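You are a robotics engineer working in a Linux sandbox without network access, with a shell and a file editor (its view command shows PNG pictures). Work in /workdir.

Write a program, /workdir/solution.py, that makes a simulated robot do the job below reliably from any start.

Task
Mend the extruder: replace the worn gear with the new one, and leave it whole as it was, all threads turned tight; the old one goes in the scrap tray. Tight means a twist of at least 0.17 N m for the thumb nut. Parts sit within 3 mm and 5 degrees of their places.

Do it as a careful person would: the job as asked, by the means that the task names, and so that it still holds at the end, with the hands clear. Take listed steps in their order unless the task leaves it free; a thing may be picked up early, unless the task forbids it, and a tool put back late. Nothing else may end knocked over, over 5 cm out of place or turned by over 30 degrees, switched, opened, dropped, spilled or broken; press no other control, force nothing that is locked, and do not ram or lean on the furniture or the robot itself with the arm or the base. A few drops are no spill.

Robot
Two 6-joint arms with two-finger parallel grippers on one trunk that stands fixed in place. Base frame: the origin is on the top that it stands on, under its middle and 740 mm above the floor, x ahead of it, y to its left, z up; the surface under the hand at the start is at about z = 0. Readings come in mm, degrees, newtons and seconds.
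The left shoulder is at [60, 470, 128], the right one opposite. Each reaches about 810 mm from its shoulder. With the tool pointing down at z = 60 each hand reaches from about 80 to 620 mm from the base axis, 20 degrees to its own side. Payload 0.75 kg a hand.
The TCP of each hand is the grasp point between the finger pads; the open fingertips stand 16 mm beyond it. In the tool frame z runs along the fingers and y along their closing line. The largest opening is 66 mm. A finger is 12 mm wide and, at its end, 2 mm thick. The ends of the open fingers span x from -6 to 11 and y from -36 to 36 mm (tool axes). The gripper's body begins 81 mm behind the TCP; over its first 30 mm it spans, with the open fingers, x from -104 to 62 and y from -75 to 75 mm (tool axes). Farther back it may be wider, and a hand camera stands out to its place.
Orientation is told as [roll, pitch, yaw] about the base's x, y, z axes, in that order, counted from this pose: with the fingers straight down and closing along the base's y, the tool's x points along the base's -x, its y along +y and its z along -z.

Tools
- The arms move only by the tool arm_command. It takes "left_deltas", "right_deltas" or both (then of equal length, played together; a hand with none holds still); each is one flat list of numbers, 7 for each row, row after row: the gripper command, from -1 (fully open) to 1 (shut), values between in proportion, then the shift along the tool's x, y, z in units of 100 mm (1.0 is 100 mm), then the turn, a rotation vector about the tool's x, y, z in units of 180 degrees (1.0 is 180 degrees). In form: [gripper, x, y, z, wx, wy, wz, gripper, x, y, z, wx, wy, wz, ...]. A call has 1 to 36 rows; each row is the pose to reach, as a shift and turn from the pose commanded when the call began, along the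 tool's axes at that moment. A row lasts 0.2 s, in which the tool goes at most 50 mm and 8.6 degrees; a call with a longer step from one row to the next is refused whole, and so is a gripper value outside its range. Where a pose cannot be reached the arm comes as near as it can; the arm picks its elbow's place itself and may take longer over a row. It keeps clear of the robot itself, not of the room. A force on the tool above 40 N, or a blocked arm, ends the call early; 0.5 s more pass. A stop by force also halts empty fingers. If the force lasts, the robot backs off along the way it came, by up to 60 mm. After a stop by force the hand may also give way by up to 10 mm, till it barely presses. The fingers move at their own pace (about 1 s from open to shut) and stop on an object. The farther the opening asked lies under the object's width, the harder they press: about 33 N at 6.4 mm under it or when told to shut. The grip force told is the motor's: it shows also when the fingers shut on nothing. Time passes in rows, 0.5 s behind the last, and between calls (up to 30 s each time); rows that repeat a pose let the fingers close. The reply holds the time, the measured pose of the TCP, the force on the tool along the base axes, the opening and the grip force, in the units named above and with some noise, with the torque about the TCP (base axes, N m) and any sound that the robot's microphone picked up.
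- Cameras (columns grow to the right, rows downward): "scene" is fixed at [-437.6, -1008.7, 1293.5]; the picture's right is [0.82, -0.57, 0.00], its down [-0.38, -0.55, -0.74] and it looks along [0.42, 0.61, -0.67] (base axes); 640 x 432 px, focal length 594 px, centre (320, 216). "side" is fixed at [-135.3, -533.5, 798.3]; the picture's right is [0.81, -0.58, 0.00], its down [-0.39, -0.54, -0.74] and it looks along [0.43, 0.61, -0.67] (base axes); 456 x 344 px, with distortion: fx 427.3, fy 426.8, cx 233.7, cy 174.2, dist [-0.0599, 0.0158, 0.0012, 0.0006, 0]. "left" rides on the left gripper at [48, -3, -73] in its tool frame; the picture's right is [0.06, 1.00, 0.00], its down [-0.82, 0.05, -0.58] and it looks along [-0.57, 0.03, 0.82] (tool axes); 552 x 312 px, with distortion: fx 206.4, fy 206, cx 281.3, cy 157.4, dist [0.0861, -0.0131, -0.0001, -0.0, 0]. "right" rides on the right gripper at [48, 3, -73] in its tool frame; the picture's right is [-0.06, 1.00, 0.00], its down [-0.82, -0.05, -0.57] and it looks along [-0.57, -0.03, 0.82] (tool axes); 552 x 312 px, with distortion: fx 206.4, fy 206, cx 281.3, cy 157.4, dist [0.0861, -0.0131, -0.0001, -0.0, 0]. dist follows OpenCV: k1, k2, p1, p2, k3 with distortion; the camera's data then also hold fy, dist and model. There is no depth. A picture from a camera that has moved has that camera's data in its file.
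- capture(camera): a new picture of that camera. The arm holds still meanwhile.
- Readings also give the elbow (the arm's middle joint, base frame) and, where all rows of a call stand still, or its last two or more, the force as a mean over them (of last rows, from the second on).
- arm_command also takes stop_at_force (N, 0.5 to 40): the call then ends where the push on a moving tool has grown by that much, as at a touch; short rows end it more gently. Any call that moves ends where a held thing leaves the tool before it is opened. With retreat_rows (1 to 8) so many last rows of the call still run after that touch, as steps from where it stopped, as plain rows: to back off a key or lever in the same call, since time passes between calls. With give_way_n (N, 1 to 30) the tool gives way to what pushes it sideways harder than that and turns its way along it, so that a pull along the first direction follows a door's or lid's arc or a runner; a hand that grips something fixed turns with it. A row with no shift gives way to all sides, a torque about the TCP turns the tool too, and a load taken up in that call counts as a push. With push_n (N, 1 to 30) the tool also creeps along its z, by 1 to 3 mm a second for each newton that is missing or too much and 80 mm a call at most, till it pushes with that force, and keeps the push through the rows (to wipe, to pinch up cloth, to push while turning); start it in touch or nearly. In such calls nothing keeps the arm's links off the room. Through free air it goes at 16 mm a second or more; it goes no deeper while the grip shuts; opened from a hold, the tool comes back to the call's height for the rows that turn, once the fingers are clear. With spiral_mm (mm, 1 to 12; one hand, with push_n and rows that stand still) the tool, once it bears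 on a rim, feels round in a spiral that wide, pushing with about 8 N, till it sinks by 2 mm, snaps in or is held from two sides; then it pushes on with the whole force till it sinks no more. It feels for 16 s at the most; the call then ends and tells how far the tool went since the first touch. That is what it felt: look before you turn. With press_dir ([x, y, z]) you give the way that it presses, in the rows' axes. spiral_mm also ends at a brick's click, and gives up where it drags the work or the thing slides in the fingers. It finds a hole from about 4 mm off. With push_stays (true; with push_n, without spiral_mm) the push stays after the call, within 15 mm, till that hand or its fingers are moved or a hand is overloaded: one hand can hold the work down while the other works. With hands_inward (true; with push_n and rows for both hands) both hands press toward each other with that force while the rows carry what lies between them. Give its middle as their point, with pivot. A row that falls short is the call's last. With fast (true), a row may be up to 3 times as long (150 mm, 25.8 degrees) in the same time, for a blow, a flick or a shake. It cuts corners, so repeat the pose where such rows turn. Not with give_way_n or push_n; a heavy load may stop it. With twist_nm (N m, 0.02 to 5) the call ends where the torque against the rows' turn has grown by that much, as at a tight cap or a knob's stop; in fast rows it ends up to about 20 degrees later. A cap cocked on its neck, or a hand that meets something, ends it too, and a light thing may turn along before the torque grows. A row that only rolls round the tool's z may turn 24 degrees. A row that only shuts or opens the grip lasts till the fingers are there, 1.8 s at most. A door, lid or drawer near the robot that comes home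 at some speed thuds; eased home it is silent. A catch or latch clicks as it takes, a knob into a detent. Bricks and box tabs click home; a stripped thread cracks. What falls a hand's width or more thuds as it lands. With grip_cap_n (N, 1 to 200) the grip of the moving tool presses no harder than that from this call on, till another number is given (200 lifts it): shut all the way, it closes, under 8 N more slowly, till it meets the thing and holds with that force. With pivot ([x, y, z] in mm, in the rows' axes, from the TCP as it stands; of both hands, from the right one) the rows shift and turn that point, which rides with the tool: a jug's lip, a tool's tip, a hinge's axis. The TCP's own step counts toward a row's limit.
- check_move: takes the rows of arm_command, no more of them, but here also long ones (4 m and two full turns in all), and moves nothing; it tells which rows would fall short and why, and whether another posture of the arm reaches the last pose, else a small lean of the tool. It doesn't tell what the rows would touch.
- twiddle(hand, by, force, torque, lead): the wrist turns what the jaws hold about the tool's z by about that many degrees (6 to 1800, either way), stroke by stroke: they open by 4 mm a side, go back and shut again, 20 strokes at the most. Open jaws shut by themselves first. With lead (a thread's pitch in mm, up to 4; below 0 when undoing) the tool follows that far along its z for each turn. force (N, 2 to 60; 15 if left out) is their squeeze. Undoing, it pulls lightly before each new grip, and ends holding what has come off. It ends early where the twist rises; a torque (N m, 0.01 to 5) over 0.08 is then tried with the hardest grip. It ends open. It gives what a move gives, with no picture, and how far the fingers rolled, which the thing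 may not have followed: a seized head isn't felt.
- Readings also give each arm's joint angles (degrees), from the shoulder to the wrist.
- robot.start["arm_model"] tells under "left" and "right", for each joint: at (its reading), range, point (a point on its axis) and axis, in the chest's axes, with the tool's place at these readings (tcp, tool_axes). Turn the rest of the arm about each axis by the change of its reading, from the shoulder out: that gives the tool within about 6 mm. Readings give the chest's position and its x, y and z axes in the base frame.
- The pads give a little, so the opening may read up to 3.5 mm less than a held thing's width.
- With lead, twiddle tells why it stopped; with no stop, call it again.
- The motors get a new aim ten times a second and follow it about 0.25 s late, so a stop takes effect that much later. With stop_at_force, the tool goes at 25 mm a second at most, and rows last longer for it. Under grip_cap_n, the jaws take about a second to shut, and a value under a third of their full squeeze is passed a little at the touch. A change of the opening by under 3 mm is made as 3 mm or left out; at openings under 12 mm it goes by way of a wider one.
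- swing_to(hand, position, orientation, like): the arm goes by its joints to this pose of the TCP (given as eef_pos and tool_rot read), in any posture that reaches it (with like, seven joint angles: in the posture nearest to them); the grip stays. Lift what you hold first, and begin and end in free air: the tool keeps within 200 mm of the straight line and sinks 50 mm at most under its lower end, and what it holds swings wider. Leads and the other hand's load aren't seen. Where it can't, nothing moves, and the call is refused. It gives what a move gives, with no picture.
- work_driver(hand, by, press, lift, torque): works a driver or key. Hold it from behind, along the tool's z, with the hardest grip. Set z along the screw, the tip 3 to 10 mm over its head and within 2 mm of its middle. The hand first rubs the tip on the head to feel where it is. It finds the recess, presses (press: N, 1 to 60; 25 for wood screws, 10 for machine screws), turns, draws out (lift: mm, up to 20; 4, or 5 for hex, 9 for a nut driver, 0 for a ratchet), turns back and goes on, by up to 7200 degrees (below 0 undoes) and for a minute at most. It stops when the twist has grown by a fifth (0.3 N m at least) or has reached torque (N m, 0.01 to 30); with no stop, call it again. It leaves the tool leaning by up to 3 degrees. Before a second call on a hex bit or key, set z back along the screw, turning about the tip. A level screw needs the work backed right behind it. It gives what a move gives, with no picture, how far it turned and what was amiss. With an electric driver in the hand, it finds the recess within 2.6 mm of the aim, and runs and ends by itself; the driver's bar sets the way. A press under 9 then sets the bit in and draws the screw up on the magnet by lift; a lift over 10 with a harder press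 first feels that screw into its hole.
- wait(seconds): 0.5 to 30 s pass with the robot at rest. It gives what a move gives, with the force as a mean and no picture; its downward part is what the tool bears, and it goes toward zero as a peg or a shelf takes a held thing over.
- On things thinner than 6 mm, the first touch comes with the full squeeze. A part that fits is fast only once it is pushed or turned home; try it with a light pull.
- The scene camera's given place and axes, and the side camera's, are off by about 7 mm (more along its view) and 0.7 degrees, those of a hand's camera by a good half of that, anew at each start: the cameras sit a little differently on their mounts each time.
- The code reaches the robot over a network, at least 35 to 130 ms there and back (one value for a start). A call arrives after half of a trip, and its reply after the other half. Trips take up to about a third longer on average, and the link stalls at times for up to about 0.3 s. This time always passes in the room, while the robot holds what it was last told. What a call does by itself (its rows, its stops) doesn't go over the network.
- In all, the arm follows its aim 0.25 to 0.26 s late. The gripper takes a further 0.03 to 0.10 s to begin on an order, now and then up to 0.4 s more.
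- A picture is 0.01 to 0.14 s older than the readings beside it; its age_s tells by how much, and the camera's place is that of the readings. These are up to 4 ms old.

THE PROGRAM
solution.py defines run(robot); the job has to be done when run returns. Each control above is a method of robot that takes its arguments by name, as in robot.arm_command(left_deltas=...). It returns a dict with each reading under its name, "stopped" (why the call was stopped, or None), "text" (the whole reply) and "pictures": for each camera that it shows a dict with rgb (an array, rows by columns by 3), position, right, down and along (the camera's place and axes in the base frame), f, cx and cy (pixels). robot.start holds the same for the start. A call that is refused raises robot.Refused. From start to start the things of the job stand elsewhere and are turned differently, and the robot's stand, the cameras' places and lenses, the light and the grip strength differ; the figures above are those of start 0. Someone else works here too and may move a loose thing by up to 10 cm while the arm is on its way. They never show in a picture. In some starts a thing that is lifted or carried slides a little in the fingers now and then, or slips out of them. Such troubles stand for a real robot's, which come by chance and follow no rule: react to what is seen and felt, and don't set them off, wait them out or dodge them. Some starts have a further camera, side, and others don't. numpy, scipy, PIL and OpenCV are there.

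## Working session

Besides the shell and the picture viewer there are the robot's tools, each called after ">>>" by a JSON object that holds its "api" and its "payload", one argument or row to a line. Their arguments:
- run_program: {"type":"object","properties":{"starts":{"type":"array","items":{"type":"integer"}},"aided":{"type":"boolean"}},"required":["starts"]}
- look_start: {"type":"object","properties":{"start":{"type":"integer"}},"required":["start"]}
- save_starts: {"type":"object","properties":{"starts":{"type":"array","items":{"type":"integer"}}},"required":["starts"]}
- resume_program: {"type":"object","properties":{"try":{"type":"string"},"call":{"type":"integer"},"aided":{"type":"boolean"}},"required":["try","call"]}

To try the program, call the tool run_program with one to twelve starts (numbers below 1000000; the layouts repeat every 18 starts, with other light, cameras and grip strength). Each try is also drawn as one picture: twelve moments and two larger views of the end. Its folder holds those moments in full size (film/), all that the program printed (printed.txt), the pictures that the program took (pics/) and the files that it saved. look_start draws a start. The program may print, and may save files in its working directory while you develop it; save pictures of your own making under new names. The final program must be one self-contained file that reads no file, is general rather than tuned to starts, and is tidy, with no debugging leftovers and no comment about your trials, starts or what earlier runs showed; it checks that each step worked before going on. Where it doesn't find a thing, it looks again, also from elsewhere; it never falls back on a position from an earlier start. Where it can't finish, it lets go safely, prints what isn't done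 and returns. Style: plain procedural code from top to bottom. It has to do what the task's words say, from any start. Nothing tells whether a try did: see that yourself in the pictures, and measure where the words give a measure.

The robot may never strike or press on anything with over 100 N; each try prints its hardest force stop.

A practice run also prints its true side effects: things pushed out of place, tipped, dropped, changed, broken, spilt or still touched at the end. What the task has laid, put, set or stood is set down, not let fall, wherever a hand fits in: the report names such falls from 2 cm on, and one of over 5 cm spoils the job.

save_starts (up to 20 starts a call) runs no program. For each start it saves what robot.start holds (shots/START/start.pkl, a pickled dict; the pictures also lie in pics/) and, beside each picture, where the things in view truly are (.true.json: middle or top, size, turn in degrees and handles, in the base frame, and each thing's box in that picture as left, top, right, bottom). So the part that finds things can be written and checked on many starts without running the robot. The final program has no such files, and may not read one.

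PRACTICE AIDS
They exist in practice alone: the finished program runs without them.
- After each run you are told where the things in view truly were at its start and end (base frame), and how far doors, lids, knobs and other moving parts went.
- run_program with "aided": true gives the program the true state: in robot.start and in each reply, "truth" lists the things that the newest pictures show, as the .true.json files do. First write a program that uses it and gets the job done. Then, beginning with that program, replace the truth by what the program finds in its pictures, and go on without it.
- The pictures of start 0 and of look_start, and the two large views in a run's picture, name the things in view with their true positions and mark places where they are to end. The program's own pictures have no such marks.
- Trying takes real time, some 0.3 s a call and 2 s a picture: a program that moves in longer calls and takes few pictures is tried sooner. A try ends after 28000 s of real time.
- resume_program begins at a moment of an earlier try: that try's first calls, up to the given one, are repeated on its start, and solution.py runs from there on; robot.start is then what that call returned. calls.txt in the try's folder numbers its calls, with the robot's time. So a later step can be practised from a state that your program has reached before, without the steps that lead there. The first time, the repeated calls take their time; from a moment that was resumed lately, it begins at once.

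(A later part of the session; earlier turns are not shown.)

>>> {"api": "resume_program", "payload": {
  "try": "046_start119",
  "call": 501
}}

```text
start 119: the program ran to its end; ended at 763 s after 56 calls; force stops 0; side effects: none; picture: runs/050_start119/film.png
truly, at the start (base frame, mm): extruder middle [242.0, 30.0, 50.0], turned -70.0 degrees; new gear middle [266.0, 314.0, 15.0], turned -71.0 degrees; idler lever middle [242.0, -5.0, 73.0], turned -70.0 degrees; extruder cover middle [238.0, 41.0, 83.0], turned -70.0 degrees; thumb nut middle [219.0, 92.0, 93.0], turned -70.0 degrees; thumb nut middle [271.0, -4.0, 92.0], turned -70.0 degrees; feed knob middle [233.0, 54.0, 99.0], turned -70.0 degrees; worn gear middle [244.0, 24.0, 68.0], turned -70.0 degrees; extruder tray top [289.0, -240.0, 4.0], turned -67.0 degrees; scrap tray middle [289.0, -240.0, 8.0], turned -67.0 degrees; extruder leaflet middle [605.0, 28.0, 133.0], turned -87.0 degrees; extruder spares tray middle [266.0, 314.0, 8.0], turned -71.0 degrees
truly, at the end (base frame, mm): extruder middle [245.0, 34.0, 50.0], turned -67.0 degrees; new gear middle [248.0, 28.0, 68.0], turned -103.0 degrees; idler lever middle [246.0, -2.0, 73.0], turned -66.0 degrees; extruder cover middle [240.0, 45.0, 83.0], turned -67.0 degrees; thumb nut middle [323.0, 153.0, 7.0], turned -20.0 degrees; thumb nut middle [398.0, 152.0, 7.0], turned -47.0 degrees; feed knob middle [349.0, 101.0, 9.0], turned 15.0 degrees; worn gear middle [285.0, -241.0, 15.0], turned 179.0 degrees; extruder tray top [289.0, -240.0, 4.0], turned -67.0 degrees; extruder spares tray middle [266.0, 314.0, 8.0], turned -71.0 degrees; scrap tray middle [289.0, -240.0, 8.0], turned -67.0 degrees
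None
```

```bash
cd /workdir; head -32 runs/050_start119/log.txt | cut -c1-125; grep -E '!!|gripped|seat' runs/050_start119/log.txt; cd dev; python3 final.py; cp ../solution.py ../final_v10.py
```

```text
  v1 cover ok good 0.93 n 188 sur 1.5 d [-0.  -0.1 -3.8 -0.1 -1.5  0.1]
   hold [-0.1 -0.1  3.8] [ 0.1 -1.5 -0.1]
   gripped cover 1.9
702.1 l [-151.1  -92.2   38.1] F [ 0.9 -3.8 -5.3] Mz 0.02 q6 -34 w 51.2   
  v2 cover ok good 0.98 n 197 sur 1.6 d [-0.  -0.  -3.9 -0.2 -1.7  0.1]
   hold [-0.2 -0.1  3.9] [ 0.2 -1.7 -0.1]
703.4 l [-144.6  -93.5   28.9] F [ 1.7 -2.   4.7] Mz 0.02 q6 -34 w 51.2   
704.6 l [-148.7  -94.8   19.7] F [-0.6 -1.7  3.4] Mz -0.04 q6 -35 w 51.2   
705.7 l [-153.3  -94.    13. ] F [ 0.8 -1.6  4. ] Mz -0.07 q6 -34 w 51.2   
707.4 l [-153.4  -93.7    4.2] F [-0.6  0.5 -1.3] Mz -0.02 q6 -35 w 51.2 {'stop_at_force': 3} stopped in row 6 (left hand): t
   down [ 98.9 142.    0. ] -0.12869483033389395
708.4 l [-153.6  -93.6    4.1] F [ 0.  -4.6  0.7] Mz 0.01 q6 -35 w 64.0   
710.5 l [-159.2  -91.    51.2] F [ 0.9 -0.8 -7.5] Mz 0.06 q6 -34 w 64.0   
711.5 l [-159.3  -90.8   57.5] F [ 0.  -0.2 -8. ] Mz 0.04 q6 -34 w 64.0   
  v3 cover ok good 0.98 n 138 sur 0.4 d [-0.5  0.2  0.2  0.   0.   0.1]
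712.8 l [-156.9  -92.9   63.8] F [ 0.1 -8.3 -2.2] Mz -0.05 q6 -35 w 64.0   
  v4 cover ok good 0.98 n 133 sur 0.8 d [ 0.1 -0.1  0.1 -0.   0.   0. ]
714.7 l [-153.2  -94.7   27.4] F [-0.7 -1.4  4.6] Mz -0.11 q6 -36 w 64.0   
  v5 cover ok good 0.98 n 175 sur 0.5 d [ 0.2  0.  -0.  -0.   0.  -0. ]
715.9 l [-154.3  -93.8   20. ] F [ 0.1 -1.7  4.9] Mz -0.01 q6 -35 w 64.0   
  v6 cover ok good 0.98 n 186 sur 0.7 d [-0.1 -0.  -0.1 -0.  -0.  -0. ]
717.6 l [-154.   -92.9    2.4] F [ 0.3 -1.9  4.9] Mz -0.02 q6 -36 w 64.0   
  v7 cover ok good 1.00 n 222 sur 1.2 d [ 0.3  0.2 -0.   0.  -0.  -0.1]
718.9 l [-154.2  -92.8    0.3] F [ 0.  -0.9  4.8] Mz -0.03 q6 -36 w 64.0   
719.9 l [-153.7  -92.9    0.2] F [-0.1 -2.2  0.8] Mz -0.02 q6 -36 w 64.0   
721.3 l [-153.7  -92.9    0.2] F [0.3 0.3 0.7] Mz 0.01 q6 -36 w 51.2   
723.1 l [-159.4  -90.9   13.8] F [-0.2 -0.8 -8.7] Mz 0.02 q6 -36 w 51.2   
724.2 l [-159.2  -90.9   22.2] F [ 0.4  0.  -8.3] Mz 0.03 q6 -36 w 51.2   
  v8 cover ok good 0.92 n 194 sur 0.3 d [-0.  -0.   0.1 -0.  -0.4 -0. ]
   hold [-0.  -0.  -0.1] [ 0.  -0.4  0. ]
   gripped cover 5.9
725.7 l [-157.6  -90.8   35.5] F [-1.  -1.3 -8. ] Mz 0.04 q6 -36 w 51.2   
   gripped cover 1.9
   gripped cover 5.9
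   seat [-0.4 -0.3 -0.3]
unused [] dups []
long []
1894 lines
```

>>> {"api": "run_program", "payload": {
  "starts": [145,146,147,148,149,150,151,152,153,154,155,156]
}}

```text
start 145: the program ran to its end; ended at 1127 s after 788 calls; force stops 0; side effects: none; picture: runs/051_start145/film.png
truly, at the start (base frame, mm): extruder middle [205.0, 118.0, 50.0], turned -139.0 degrees; new gear middle [329.0, 481.0, 15.0], turned -115.0 degrees; idler lever middle [172.0, 105.0, 73.0], turned -139.0 degrees; extruder cover middle [213.0, 126.0, 83.0], turned -139.0 degrees; thumb nut middle [254.0, 162.0, 93.0], turned -139.0 degrees; thumb nut middle [184.0, 79.0, 92.0], turned -139.0 degrees; feed knob middle [223.0, 135.0, 99.0], turned -139.0 degrees; worn gear middle [199.0, 114.0, 68.0], turned -139.0 degrees; extruder tray top [292.0, -132.0, 4.0], turned -75.0 degrees; spool stand leaflet middle [525.0, -815.0, 173.0], turned -90.0 degrees; extruder spares tray middle [329.0, 481.0, 8.0], turned -115.0 degrees; scrap tray middle [292.0, -132.0, 8.0], turned -75.0 degrees; extruder leaflet middle [531.0, 38.0, 133.0], turned -93.0 degrees
truly, at the end (base frame, mm): extruder middle [202.0, 121.0, 50.0], turned -140.0 degrees; new gear middle [197.0, 116.0, 68.0], turned 100.0 degrees; idler lever middle [169.0, 108.0, 73.0], turned -140.0 degrees; extruder cover middle [211.0, 127.0, 83.0], turned -140.0 degrees; thumb nut middle [252.0, 164.0, 92.0], turned -161.0 degrees; thumb nut middle [180.0, 81.0, 92.0], turned -89.0 degrees; feed knob middle [221.0, 137.0, 99.0], turned -140.0 degrees; worn gear middle [290.0, -133.0, 15.0], turned -89.0 degrees; extruder tray top [292.0, -132.0, 4.0], turned -75.0 degrees; extruder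 spares tray middle [329.0, 481.0, 8.0], turned -115.0 degrees; scrap tray middle [292.0, -132.0, 8.0], turned -75.0 degrees; extruder leaflet middle [531.0, 38.0, 133.0], turned -93.0 degrees

start 146: the program ran to its end; ended at 1232 s after 877 calls; force stops 0; side effects: none; picture: runs/051_start146/film.png
truly, at the start (base frame, mm): extruder middle [359.0, 84.0, 50.0], turned -85.0 degrees; new gear middle [266.0, 398.0, 15.0], turned -112.0 degrees; idler lever middle [351.0, 50.0, 73.0], turned -85.0 degrees; extruder cover middle [358.0, 95.0, 83.0], turned -85.0 degrees; thumb nut middle [353.0, 150.0, 93.0], turned -85.0 degrees; thumb nut middle [379.0, 44.0, 92.0], turned -85.0 degrees; feed knob middle [357.0, 109.0, 99.0], turned -85.0 degrees; worn gear middle [360.0, 77.0, 68.0], turned -85.0 degrees; extruder tray top [271.0, -186.0, 4.0], turned -55.0 degrees; scrap tray middle [271.0, -186.0, 8.0], turned -55.0 degrees; extruder leaflet middle [610.0, 79.0, 133.0], turned -87.0 degrees; extruder spares tray middle [266.0, 398.0, 8.0], turned -112.0 degrees
truly, at the end (base frame, mm): extruder middle [355.0, 84.0, 50.0], turned -87.0 degrees; new gear middle [356.0, 77.0, 68.0], turned 176.0 degrees; idler lever middle [345.0, 50.0, 73.0], turned -87.0 degrees; extruder cover middle [356.0, 94.0, 83.0], turned -87.0 degrees; thumb nut middle [352.0, 150.0, 92.0], turned -12.0 degrees; thumb nut middle [373.0, 43.0, 92.0], turned 40.0 degrees; feed knob middle [354.0, 109.0, 99.0], turned -87.0 degrees; worn gear middle [271.0, -184.0, 15.0], turned -88.0 degrees; extruder tray top [271.0, -186.0, 4.0], turned -55.0 degrees; extruder spares tray middle [266.0, 398.0, 8.0], turned -112.0 degrees; scrap tray middle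 [271.0, -186.0, 8.0], turned -55.0 degrees

start 147: the program ran to its end; ended at 1071 s after 802 calls; force stops 0; side effects: none; picture: runs/051_start147/film.png
truly, at the start (base frame, mm): extruder middle [220.0, 105.0, 50.0], turned -51.0 degrees; new gear middle [391.0, 348.0, 15.0], turned -91.0 degrees; idler lever middle [232.0, 72.0, 73.0], turned -51.0 degrees; extruder cover middle [213.0, 114.0, 83.0], turned -51.0 degrees; thumb nut middle [179.0, 156.0, 93.0], turned -51.0 degrees; thumb nut middle [259.0, 83.0, 92.0], turned -51.0 degrees; feed knob middle [205.0, 125.0, 99.0], turned -51.0 degrees; worn gear middle [225.0, 100.0, 68.0], turned -51.0 degrees; extruder tray top [249.0, -209.0, 4.0], turned -64.0 degrees; extruder leaflet middle [510.0, -35.0, 133.0], turned -91.0 degrees; scrap tray middle [249.0, -209.0, 8.0], turned -64.0 degrees; extruder spares tray middle [391.0, 348.0, 8.0], turned -91.0 degrees
truly, at the end (base frame, mm): extruder middle [220.0, 106.0, 50.0], turned -50.0 degrees; new gear middle [225.0, 100.0, 68.0], turned -122.0 degrees; idler lever middle [233.0, 72.0, 73.0], turned -50.0 degrees; extruder cover middle [214.0, 113.0, 83.0], turned -50.0 degrees; thumb nut middle [178.0, 157.0, 92.0], turned -134.0 degrees; thumb nut middle [260.0, 84.0, 92.0], turned -45.0 degrees; feed knob middle [204.0, 125.0, 99.0], turned -50.0 degrees; worn gear middle [247.0, -212.0, 15.0], turned -71.0 degrees; extruder tray top [249.0, -209.0, 4.0], turned -64.0 degrees; scrap tray middle [249.0, -209.0, 8.0], turned -64.0 degrees; extruder spares tray middle [391.0, 348.0, 8.0], turned -91.0 degrees; extruder leaflet middle [510.0, -35.0, 133.0], turned -91.0 degrees

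start 148: the program ran to its end; ended at 1391 s after 995 calls; force stops 0; side effects: none; picture: runs/051_start148/film.png
truly, at the start (base frame, mm): extruder middle [310.0, 64.0, 50.0], turned -103.0 degrees; new gear middle [292.0, 386.0, 15.0], turned -89.0 degrees; idler lever middle [291.0, 35.0, 73.0], turned -103.0 degrees; extruder cover middle [313.0, 75.0, 83.0], turned -103.0 degrees; thumb nut middle [325.0, 129.0, 93.0], turned -103.0 degrees; thumb nut middle [317.0, 20.0, 92.0], turned -103.0 degrees; feed knob middle [316.0, 89.0, 99.0], turned -103.0 degrees; worn gear middle [309.0, 58.0, 68.0], turned -103.0 degrees; extruder tray top [434.0, -207.0, 4.0], turned -65.0 degrees; scrap tray middle [434.0, -207.0, 8.0], turned -65.0 degrees; extruder leaflet middle [605.0, 193.0, 133.0], turned -91.0 degrees; extruder spares tray middle [292.0, 386.0, 8.0], turned -89.0 degrees
truly, at the end (base frame, mm): extruder middle [308.0, 65.0, 50.0], turned -104.0 degrees; new gear middle [306.0, 58.0, 68.0], turned -175.0 degrees; idler lever middle [288.0, 35.0, 73.0], turned -105.0 degrees; extruder cover middle [311.0, 75.0, 83.0], turned -105.0 degrees; thumb nut middle [324.0, 129.0, 92.0], turned 83.0 degrees; thumb nut middle [313.0, 20.0, 92.0], turned -9.0 degrees; feed knob middle [314.0, 89.0, 99.0], turned -104.0 degrees; worn gear middle [430.0, -211.0, 15.0], turned -119.0 degrees; extruder tray top [434.0, -207.0, 4.0], turned -65.0 degrees; extruder spares tray middle [292.0, 386.0, 8.0], turned -89.0 degrees; scrap tray middle [434.0, -207.0, 8.0], turned -65.0 degrees; extruder leaflet middle [605.0, 193.0, 133.0], turned -91.0 degrees

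start 149: the program ran to its end; ended at 1143 s after 850 calls; force stops 0; side effects: none; picture: runs/051_start149/film.png
truly, at the start (base frame, mm): extruder middle [263.0, 50.0, 50.0], turned -132.0 degrees; new gear middle [278.0, 418.0, 15.0], turned -90.0 degrees; idler lever middle [231.0, 33.0, 73.0], turned -132.0 degrees; extruder cover middle [270.0, 58.0, 83.0], turned -132.0 degrees; thumb nut middle [307.0, 99.0, 93.0], turned -132.0 degrees; thumb nut middle [246.0, 8.0, 92.0], turned -132.0 degrees; feed knob middle [279.0, 69.0, 99.0], turned -132.0 degrees; worn gear middle [258.0, 45.0, 68.0], turned -132.0 degrees; extruder tray top [283.0, -226.0, 4.0], turned -75.0 degrees; extruder leaflet middle [526.0, 47.0, 133.0], turned -87.0 degrees; scrap tray middle [283.0, -226.0, 8.0], turned -75.0 degrees; extruder spares tray middle [278.0, 418.0, 8.0], turned -90.0 degrees
truly, at the end (base frame, mm): extruder middle [262.0, 49.0, 50.0], turned -133.0 degrees; new gear middle [258.0, 44.0, 68.0], turned 155.0 degrees; idler lever middle [231.0, 33.0, 73.0], turned -133.0 degrees; extruder cover middle [270.0, 56.0, 83.0], turned -133.0 degrees; thumb nut middle [307.0, 97.0, 92.0], turned -152.0 degrees; thumb nut middle [245.0, 7.0, 92.0], turned -11.0 degrees; feed knob middle [279.0, 67.0, 99.0], turned -133.0 degrees; worn gear middle [281.0, -224.0, 15.0], turned 178.0 degrees; extruder tray top [283.0, -226.0, 4.0], turned -75.0 degrees; extruder spares tray middle [278.0, 418.0, 8.0], turned -90.0 degrees; scrap tray middle [283.0, -226.0, 8.0], turned -75.0 degrees; extruder leaflet middle [526.0, 47.0, 133.0], turned -87.0 degrees

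start 150: the program ran to its end; ended at 1122 s after 834 calls; force stops 0; side effects: none; picture: runs/051_start150/film.png
truly, at the start (base frame, mm): extruder middle [305.0, 138.0, 50.0], turned -51.0 degrees; new gear middle [293.0, 402.0, 15.0], turned -88.0 degrees; idler lever middle [316.0, 104.0, 73.0], turned -51.0 degrees; extruder cover middle [298.0, 146.0, 83.0], turned -51.0 degrees; thumb nut middle [264.0, 189.0, 93.0], turned -51.0 degrees; thumb nut middle [344.0, 115.0, 92.0], turned -51.0 degrees; feed knob middle [289.0, 157.0, 99.0], turned -51.0 degrees; worn gear middle [309.0, 132.0, 68.0], turned -51.0 degrees; extruder tray top [303.0, -190.0, 4.0], turned -115.0 degrees; extruder spares tray middle [293.0, 402.0, 8.0], turned -88.0 degrees; scrap tray middle [303.0, -190.0, 8.0], turned -115.0 degrees; extruder leaflet middle [565.0, 146.0, 133.0], turned -94.0 degrees
truly, at the end (base frame, mm): extruder middle [306.0, 141.0, 50.0], turned -49.0 degrees; new gear middle [310.0, 136.0, 68.0], turned -120.0 degrees; idler lever middle [318.0, 109.0, 73.0], turned -49.0 degrees; extruder cover middle [298.0, 149.0, 83.0], turned -49.0 degrees; thumb nut middle [263.0, 191.0, 92.0], turned -149.0 degrees; thumb nut middle [345.0, 120.0, 92.0], turned 136.0 degrees; feed knob middle [289.0, 160.0, 99.0], turned -50.0 degrees; worn gear middle [302.0, -189.0, 15.0], turned -164.0 degrees; extruder tray top [303.0, -190.0, 4.0], turned -115.0 degrees; extruder spares tray middle [293.0, 402.0, 8.0], turned -88.0 degrees; scrap tray middle [303.0, -190.0, 8.0], turned -115.0 degrees; extruder leaflet middle [565.0, 146.0, 133.0], turned -94.0 degrees

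start 151: the program ran to its end; ended at 1136 s after 842 calls; force stops 0; side effects: none; picture: runs/051_start151/film.png
truly, at the start (base frame, mm): extruder middle [269.0, 99.0, 50.0], turned -94.0 degrees; new gear middle [369.0, 438.0, 15.0], turned -120.0 degrees; idler lever middle [255.0, 67.0, 73.0], turned -94.0 degrees; extruder cover middle [270.0, 110.0, 83.0], turned -94.0 degrees; thumb nut middle [274.0, 165.0, 93.0], turned -94.0 degrees; thumb nut middle [282.0, 56.0, 92.0], turned -94.0 degrees; feed knob middle [271.0, 124.0, 99.0], turned -94.0 degrees; worn gear middle [269.0, 92.0, 68.0], turned -94.0 degrees; extruder tray top [162.0, -165.0, 4.0], turned -71.0 degrees; extruder leaflet middle [463.0, 48.0, 133.0], turned -86.0 degrees; extruder spares tray middle [369.0, 438.0, 8.0], turned -120.0 degrees; scrap tray middle [162.0, -165.0, 8.0], turned -71.0 degrees
truly, at the end (base frame, mm): extruder middle [270.0, 99.0, 50.0], turned -94.0 degrees; new gear middle [269.0, 92.0, 68.0], turned 147.0 degrees; idler lever middle [256.0, 67.0, 73.0], turned -94.0 degrees; extruder cover middle [271.0, 110.0, 83.0], turned -94.0 degrees; thumb nut middle [274.0, 165.0, 92.0], turned -61.0 degrees; thumb nut middle [283.0, 56.0, 92.0], turned 63.0 degrees; feed knob middle [271.0, 124.0, 99.0], turned -94.0 degrees; worn gear middle [162.0, -165.0, 15.0], turned -163.0 degrees; extruder tray top [162.0, -165.0, 4.0], turned -71.0 degrees; extruder spares tray middle [369.0, 438.0, 8.0], turned -120.0 degrees; scrap tray middle [162.0, -165.0, 8.0], turned -71.0 degrees; extruder leaflet middle [463.0, 48.0, 133.0], turned -86.0 degrees

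start 152: the program ran to its end; ended at 1231 s after 874 calls; force stops 0; side effects: none; picture: runs/051_start152/film.png
truly, at the start (base frame, mm): extruder middle [350.0, 105.0, 50.0], turned -124.0 degrees; new gear middle [362.0, 425.0, 15.0], turned -63.0 degrees; idler lever middle [321.0, 84.0, 73.0], turned -124.0 degrees; extruder cover middle [356.0, 115.0, 83.0], turned -124.0 degrees; thumb nut middle [386.0, 160.0, 93.0], turned -124.0 degrees; thumb nut middle [340.0, 62.0, 92.0], turned -124.0 degrees; feed knob middle [364.0, 126.0, 99.0], turned -124.0 degrees; worn gear middle [346.0, 100.0, 68.0], turned -124.0 degrees; extruder tray top [319.0, -136.0, 4.0], turned -118.0 degrees; scrap tray middle [319.0, -136.0, 8.0], turned -118.0 degrees; extruder spares tray middle [362.0, 425.0, 8.0], turned -63.0 degrees; extruder leaflet middle [599.0, 121.0, 133.0], turned -93.0 degrees
truly, at the end (base frame, mm): extruder middle [349.0, 104.0, 50.0], turned -125.0 degrees; new gear middle [346.0, 99.0, 68.0], turned -173.0 degrees; idler lever middle [321.0, 84.0, 73.0], turned -125.0 degrees; extruder cover middle [356.0, 113.0, 83.0], turned -125.0 degrees; thumb nut middle [387.0, 158.0, 92.0], turned -126.0 degrees; thumb nut middle [338.0, 61.0, 92.0], turned -57.0 degrees; feed knob middle [364.0, 125.0, 99.0], turned -124.0 degrees; worn gear middle [319.0, -134.0, 15.0], turned -155.0 degrees; extruder tray top [319.0, -136.0, 4.0], turned -118.0 degrees; extruder spares tray middle [362.0, 425.0, 8.0], turned -63.0 degrees; scrap tray middle [319.0, -136.0, 8.0], turned -118.0 degrees; extruder leaflet middle [599.0, 121.0, 133.0], turned -93.0 degrees

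start 153: the program ran to its end; ended at 1100 s after 817 calls; force stops 0; side effects: none; picture: runs/051_start153/film.png
truly, at the start (base frame, mm): extruder middle [248.0, 138.0, 50.0], turned -85.0 degrees; new gear middle [317.0, 374.0, 15.0], turned -80.0 degrees; idler lever middle [239.0, 104.0, 73.0], turned -85.0 degrees; extruder cover middle [248.0, 149.0, 83.0], turned -85.0 degrees; thumb nut middle [243.0, 204.0, 93.0], turned -85.0 degrees; thumb nut middle [268.0, 98.0, 92.0], turned -85.0 degrees; feed knob middle [246.0, 163.0, 99.0], turned -85.0 degrees; worn gear middle [249.0, 132.0, 68.0], turned -85.0 degrees; extruder tray top [262.0, -212.0, 4.0], turned -106.0 degrees; extruder spares tray middle [317.0, 374.0, 8.0], turned -80.0 degrees; scrap tray middle [262.0, -212.0, 8.0], turned -106.0 degrees; extruder leaflet middle [588.0, 142.0, 133.0], turned -98.0 degrees
truly, at the end (base frame, mm): extruder middle [249.0, 138.0, 50.0], turned -85.0 degrees; new gear middle [250.0, 131.0, 68.0], turned -146.0 degrees; idler lever middle [241.0, 103.0, 73.0], turned -85.0 degrees; extruder cover middle [249.0, 149.0, 83.0], turned -85.0 degrees; thumb nut middle [244.0, 203.0, 92.0], turned -59.0 degrees; thumb nut middle [269.0, 97.0, 92.0], turned 135.0 degrees; feed knob middle [247.0, 163.0, 99.0], turned -86.0 degrees; worn gear middle [262.0, -211.0, 15.0], turned -16.0 degrees; extruder tray top [262.0, -212.0, 4.0], turned -106.0 degrees; extruder spares tray middle [317.0, 374.0, 8.0], turned -80.0 degrees; scrap tray middle [262.0, -212.0, 8.0], turned -106.0 degrees; extruder leaflet middle [588.0, 142.0, 133.0], turned -98.0 degrees

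start 154: the program ran to its end; ended at 1140 s after 807 calls; force stops 0; side effects: none; picture: runs/051_start154/film.png
truly, at the start (base frame, mm): extruder middle [221.0, 178.0, 50.0], turned -105.0 degrees; new gear middle [277.0, 433.0, 15.0], turned -69.0 degrees; idler lever middle [201.0, 149.0, 73.0], turned -105.0 degrees; extruder cover middle [223.0, 189.0, 83.0], turned -105.0 degrees; thumb nut middle [237.0, 242.0, 93.0], turned -105.0 degrees; thumb nut middle [225.0, 133.0, 92.0], turned -105.0 degrees; feed knob middle [227.0, 202.0, 99.0], turned -105.0 degrees; worn gear middle [219.0, 171.0, 68.0], turned -105.0 degrees; extruder tray top [406.0, -155.0, 4.0], turned -91.0 degrees; extruder spares tray middle [277.0, 433.0, 8.0], turned -69.0 degrees; extruder leaflet middle [513.0, 223.0, 133.0], turned -86.0 degrees; spool stand leaflet middle [525.0, -815.0, 173.0], turned -90.0 degrees; scrap tray middle [406.0, -155.0, 8.0], turned -91.0 degrees
truly, at the end (base frame, mm): extruder middle [218.0, 179.0, 50.0], turned -105.0 degrees; new gear middle [216.0, 172.0, 68.0], turned -166.0 degrees; idler lever middle [198.0, 149.0, 73.0], turned -105.0 degrees; extruder cover middle [221.0, 189.0, 83.0], turned -105.0 degrees; thumb nut middle [236.0, 242.0, 92.0], turned -135.0 degrees; thumb nut middle [223.0, 134.0, 92.0], turned 29.0 degrees; feed knob middle [225.0, 203.0, 99.0], turned -105.0 degrees; worn gear middle [403.0, -154.0, 15.0], turned -89.0 degrees; extruder tray top [406.0, -155.0, 4.0], turned -91.0 degrees; extruder spares tray middle [277.0, 433.0, 8.0], turned -69.0 degrees; extruder leaflet middle [513.0, 223.0, 133.0], turned -86.0 degrees; scrap tray middle [406.0, -155.0, 8.0], turned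 -91.0 degrees

start 155: the program ran to its end; ended at 1115 s after 798 calls; force stops 0; side effects: none; picture: runs/051_start155/film.png
truly, at the start (base frame, mm): extruder middle [241.0, 30.0, 50.0], turned -70.0 degrees; new gear middle [266.0, 314.0, 15.0], turned -71.0 degrees; idler lever middle [242.0, -5.0, 73.0], turned -70.0 degrees; extruder cover middle [238.0, 41.0, 83.0], turned -70.0 degrees; thumb nut middle [219.0, 92.0, 93.0], turned -70.0 degrees; thumb nut middle [271.0, -4.0, 92.0], turned -70.0 degrees; feed knob middle [233.0, 54.0, 99.0], turned -70.0 degrees; worn gear middle [244.0, 24.0, 68.0], turned -70.0 degrees; extruder tray top [289.0, -240.0, 4.0], turned -67.0 degrees; scrap tray middle [289.0, -240.0, 8.0], turned -67.0 degrees; extruder spares tray middle [266.0, 314.0, 8.0], turned -71.0 degrees; extruder leaflet middle [605.0, 28.0, 133.0], turned -87.0 degrees
truly, at the end (base frame, mm): extruder middle [243.0, 34.0, 50.0], turned -68.0 degrees; new gear middle [245.0, 28.0, 68.0], turned -104.0 degrees; idler lever middle [245.0, -2.0, 73.0], turned -68.0 degrees; extruder cover middle [238.0, 43.0, 83.0], turned -68.0 degrees; thumb nut middle [218.0, 95.0, 92.0], turned 2.0 degrees; thumb nut middle [273.0, 1.0, 92.0], turned 138.0 degrees; feed knob middle [234.0, 57.0, 99.0], turned -68.0 degrees; worn gear middle [285.0, -239.0, 15.0], turned 179.0 degrees; extruder tray top [289.0, -240.0, 4.0], turned -67.0 degrees; extruder spares tray middle [266.0, 314.0, 8.0], turned -71.0 degrees; scrap tray middle [289.0, -240.0, 8.0], turned -67.0 degrees

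start 156: the program ran to its end; ended at 1258 s after 910 calls; force stops 0; side effects: none; picture: runs/051_start156/film.png
truly, at the start (base frame, mm): extruder middle [332.0, 81.0, 50.0], turned -141.0 degrees; new gear middle [428.0, 339.0, 15.0], turned -90.0 degrees; idler lever middle [299.0, 70.0, 73.0], turned -141.0 degrees; extruder cover middle [341.0, 88.0, 83.0], turned -141.0 degrees; thumb nut middle [384.0, 122.0, 93.0], turned -141.0 degrees; thumb nut middle [309.0, 42.0, 92.0], turned -141.0 degrees; feed knob middle [352.0, 97.0, 99.0], turned -141.0 degrees; worn gear middle [327.0, 77.0, 68.0], turned -141.0 degrees; extruder tray top [283.0, -268.0, 4.0], turned -57.0 degrees; extruder leaflet middle [566.0, -17.0, 133.0], turned -95.0 degrees; scrap tray middle [283.0, -268.0, 8.0], turned -57.0 degrees; extruder spares tray middle [428.0, 339.0, 8.0], turned -90.0 degrees
truly, at the end (base frame, mm): extruder middle [328.0, 85.0, 50.0], turned -143.0 degrees; new gear middle [323.0, 80.0, 68.0], turned 147.0 degrees; idler lever middle [295.0, 73.0, 73.0], turned -142.0 degrees; extruder cover middle [338.0, 91.0, 83.0], turned -143.0 degrees; thumb nut middle [381.0, 125.0, 92.0], turned -161.0 degrees; thumb nut middle [305.0, 46.0, 92.0], turned -117.0 degrees; feed knob middle [348.0, 100.0, 99.0], turned -143.0 degrees; worn gear middle [282.0, -268.0, 15.0], turned -135.0 degrees; extruder tray top [283.0, -268.0, 4.0], turned -57.0 degrees; scrap tray middle [283.0, -268.0, 8.0], turned -57.0 degrees; extruder spares tray middle [428.0, 339.0, 8.0], turned -90.0 degrees
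```

```bash
cd /workdir; cat runs/051_start*/printed.txt | wc -c; cmp solution.py runs/051_start156/solution.py && echo "same file"; grep -c -E "pickle|truth|\bopen\(" solution.py; python3 - <<'E'
import glob,cv2,numpy as np
for d in sorted(glob.glob('runs/051_start*')):
    r=[l.split() for l in open(d+'/calls.txt') if l[0].isdigit()]
    t=[float(x[1]) for x in r]
    print(d[-3:],sum(x[3]=='capture' for x in r),[(int(t[i]),round(t[i]-t[i-1],1)) for i in range(1,len(r)) if t[i]-t[i-1]>9 and t[i]>75],end=' | ')
p=sorted(glob.glob('runs/051_start148/pics/*.png'))[4:]
ims=[]
for k,f in enumerate(p):
    im=cv2.resize(cv2.imread(f),(110,62),interpolation=cv2.INTER_AREA);cv2.putText(im,str(k),(1,9),0,.33,(0,255,255),1);ims.append(im)
while len(ims)%13: ims.append(np.zeros_like(ims[0]))
cv2.imwrite('pics/m.png',np.vstack([np.hstack(ims[i:i+13]) for i in range(0,len(ims),13)]))
E
```

```text
0
same file
0
145 153 [(840, 9.3), (860, 9.2), (1024, 9.2), (1043, 10.1)] | 146 158 [] | 147 152 [] | 148 180 [(1089, 9.2)] | 149 147 [(1131, 9.4)] | 150 156 [] | 151 153 [(865, 9.5)] | 152 153 [] | 153 153 [(815, 9.2), (833, 9.2)] | 154 154 [] | 155 146 [] | 156 155 [] | 
```

View /workdir/pics/m.png

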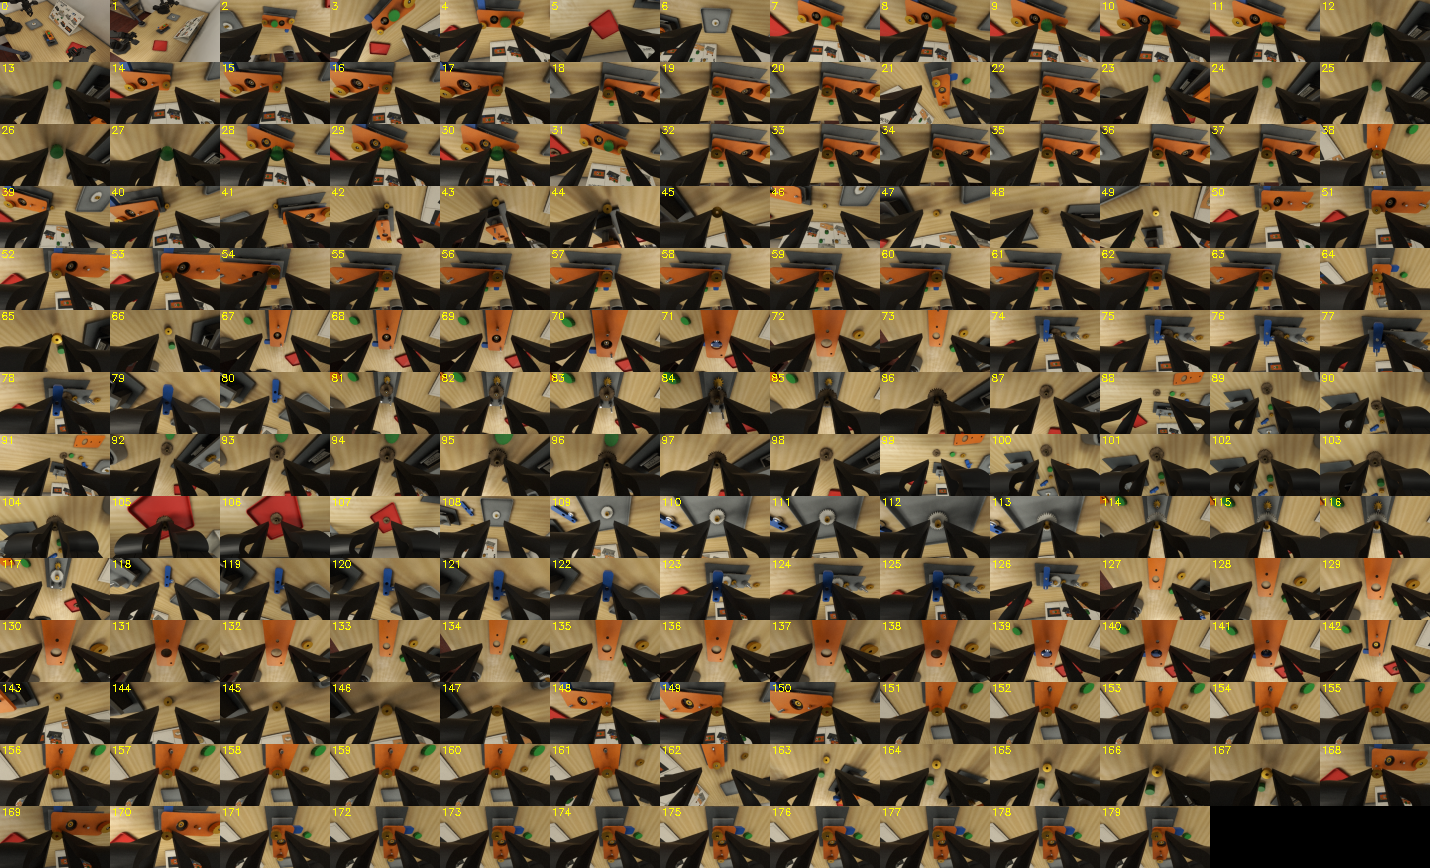

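```bash
cd /workdir && cmp solution.py final_v10.py && echo same && python3 -m py_compile solution.py && wc -l solution.py && grep -nE "open\(|pickle|truth|imwrite|\.save\(|np\.load" solution.py | head; sed -n 1,25p solution.py
```

```text
same
1893 solution.py
"""Replace the extruder's worn gear.

The fixed cameras show roughly where things stand; the hand cameras then fit edge models of them, which also corrects
the arms' readings. Knob, thumb nuts, cover and lever are taken off and laid aside, the worn gear goes into the scrap
tray, and the new gear and the other parts are put on in reverse order. A step that fails is tried anew, and a part
that was moved or has fallen is searched for and righted. Units: mm, degrees, N and N m, in the base frame.
"""
from types import SimpleNamespace

import cv2
import numpy as np
from scipy.ndimage import gaussian_filter1d
from scipy.spatial.transform import Rotation as Rot


# ---------------------------------------------------------------- frames

def frame(R=None, p=(0, 0, 0)):
    T = np.eye(4)
    T[:3, :3] = np.eye(3) if R is None else R
    T[:3, 3] = p
    return T


def spin(w):
```

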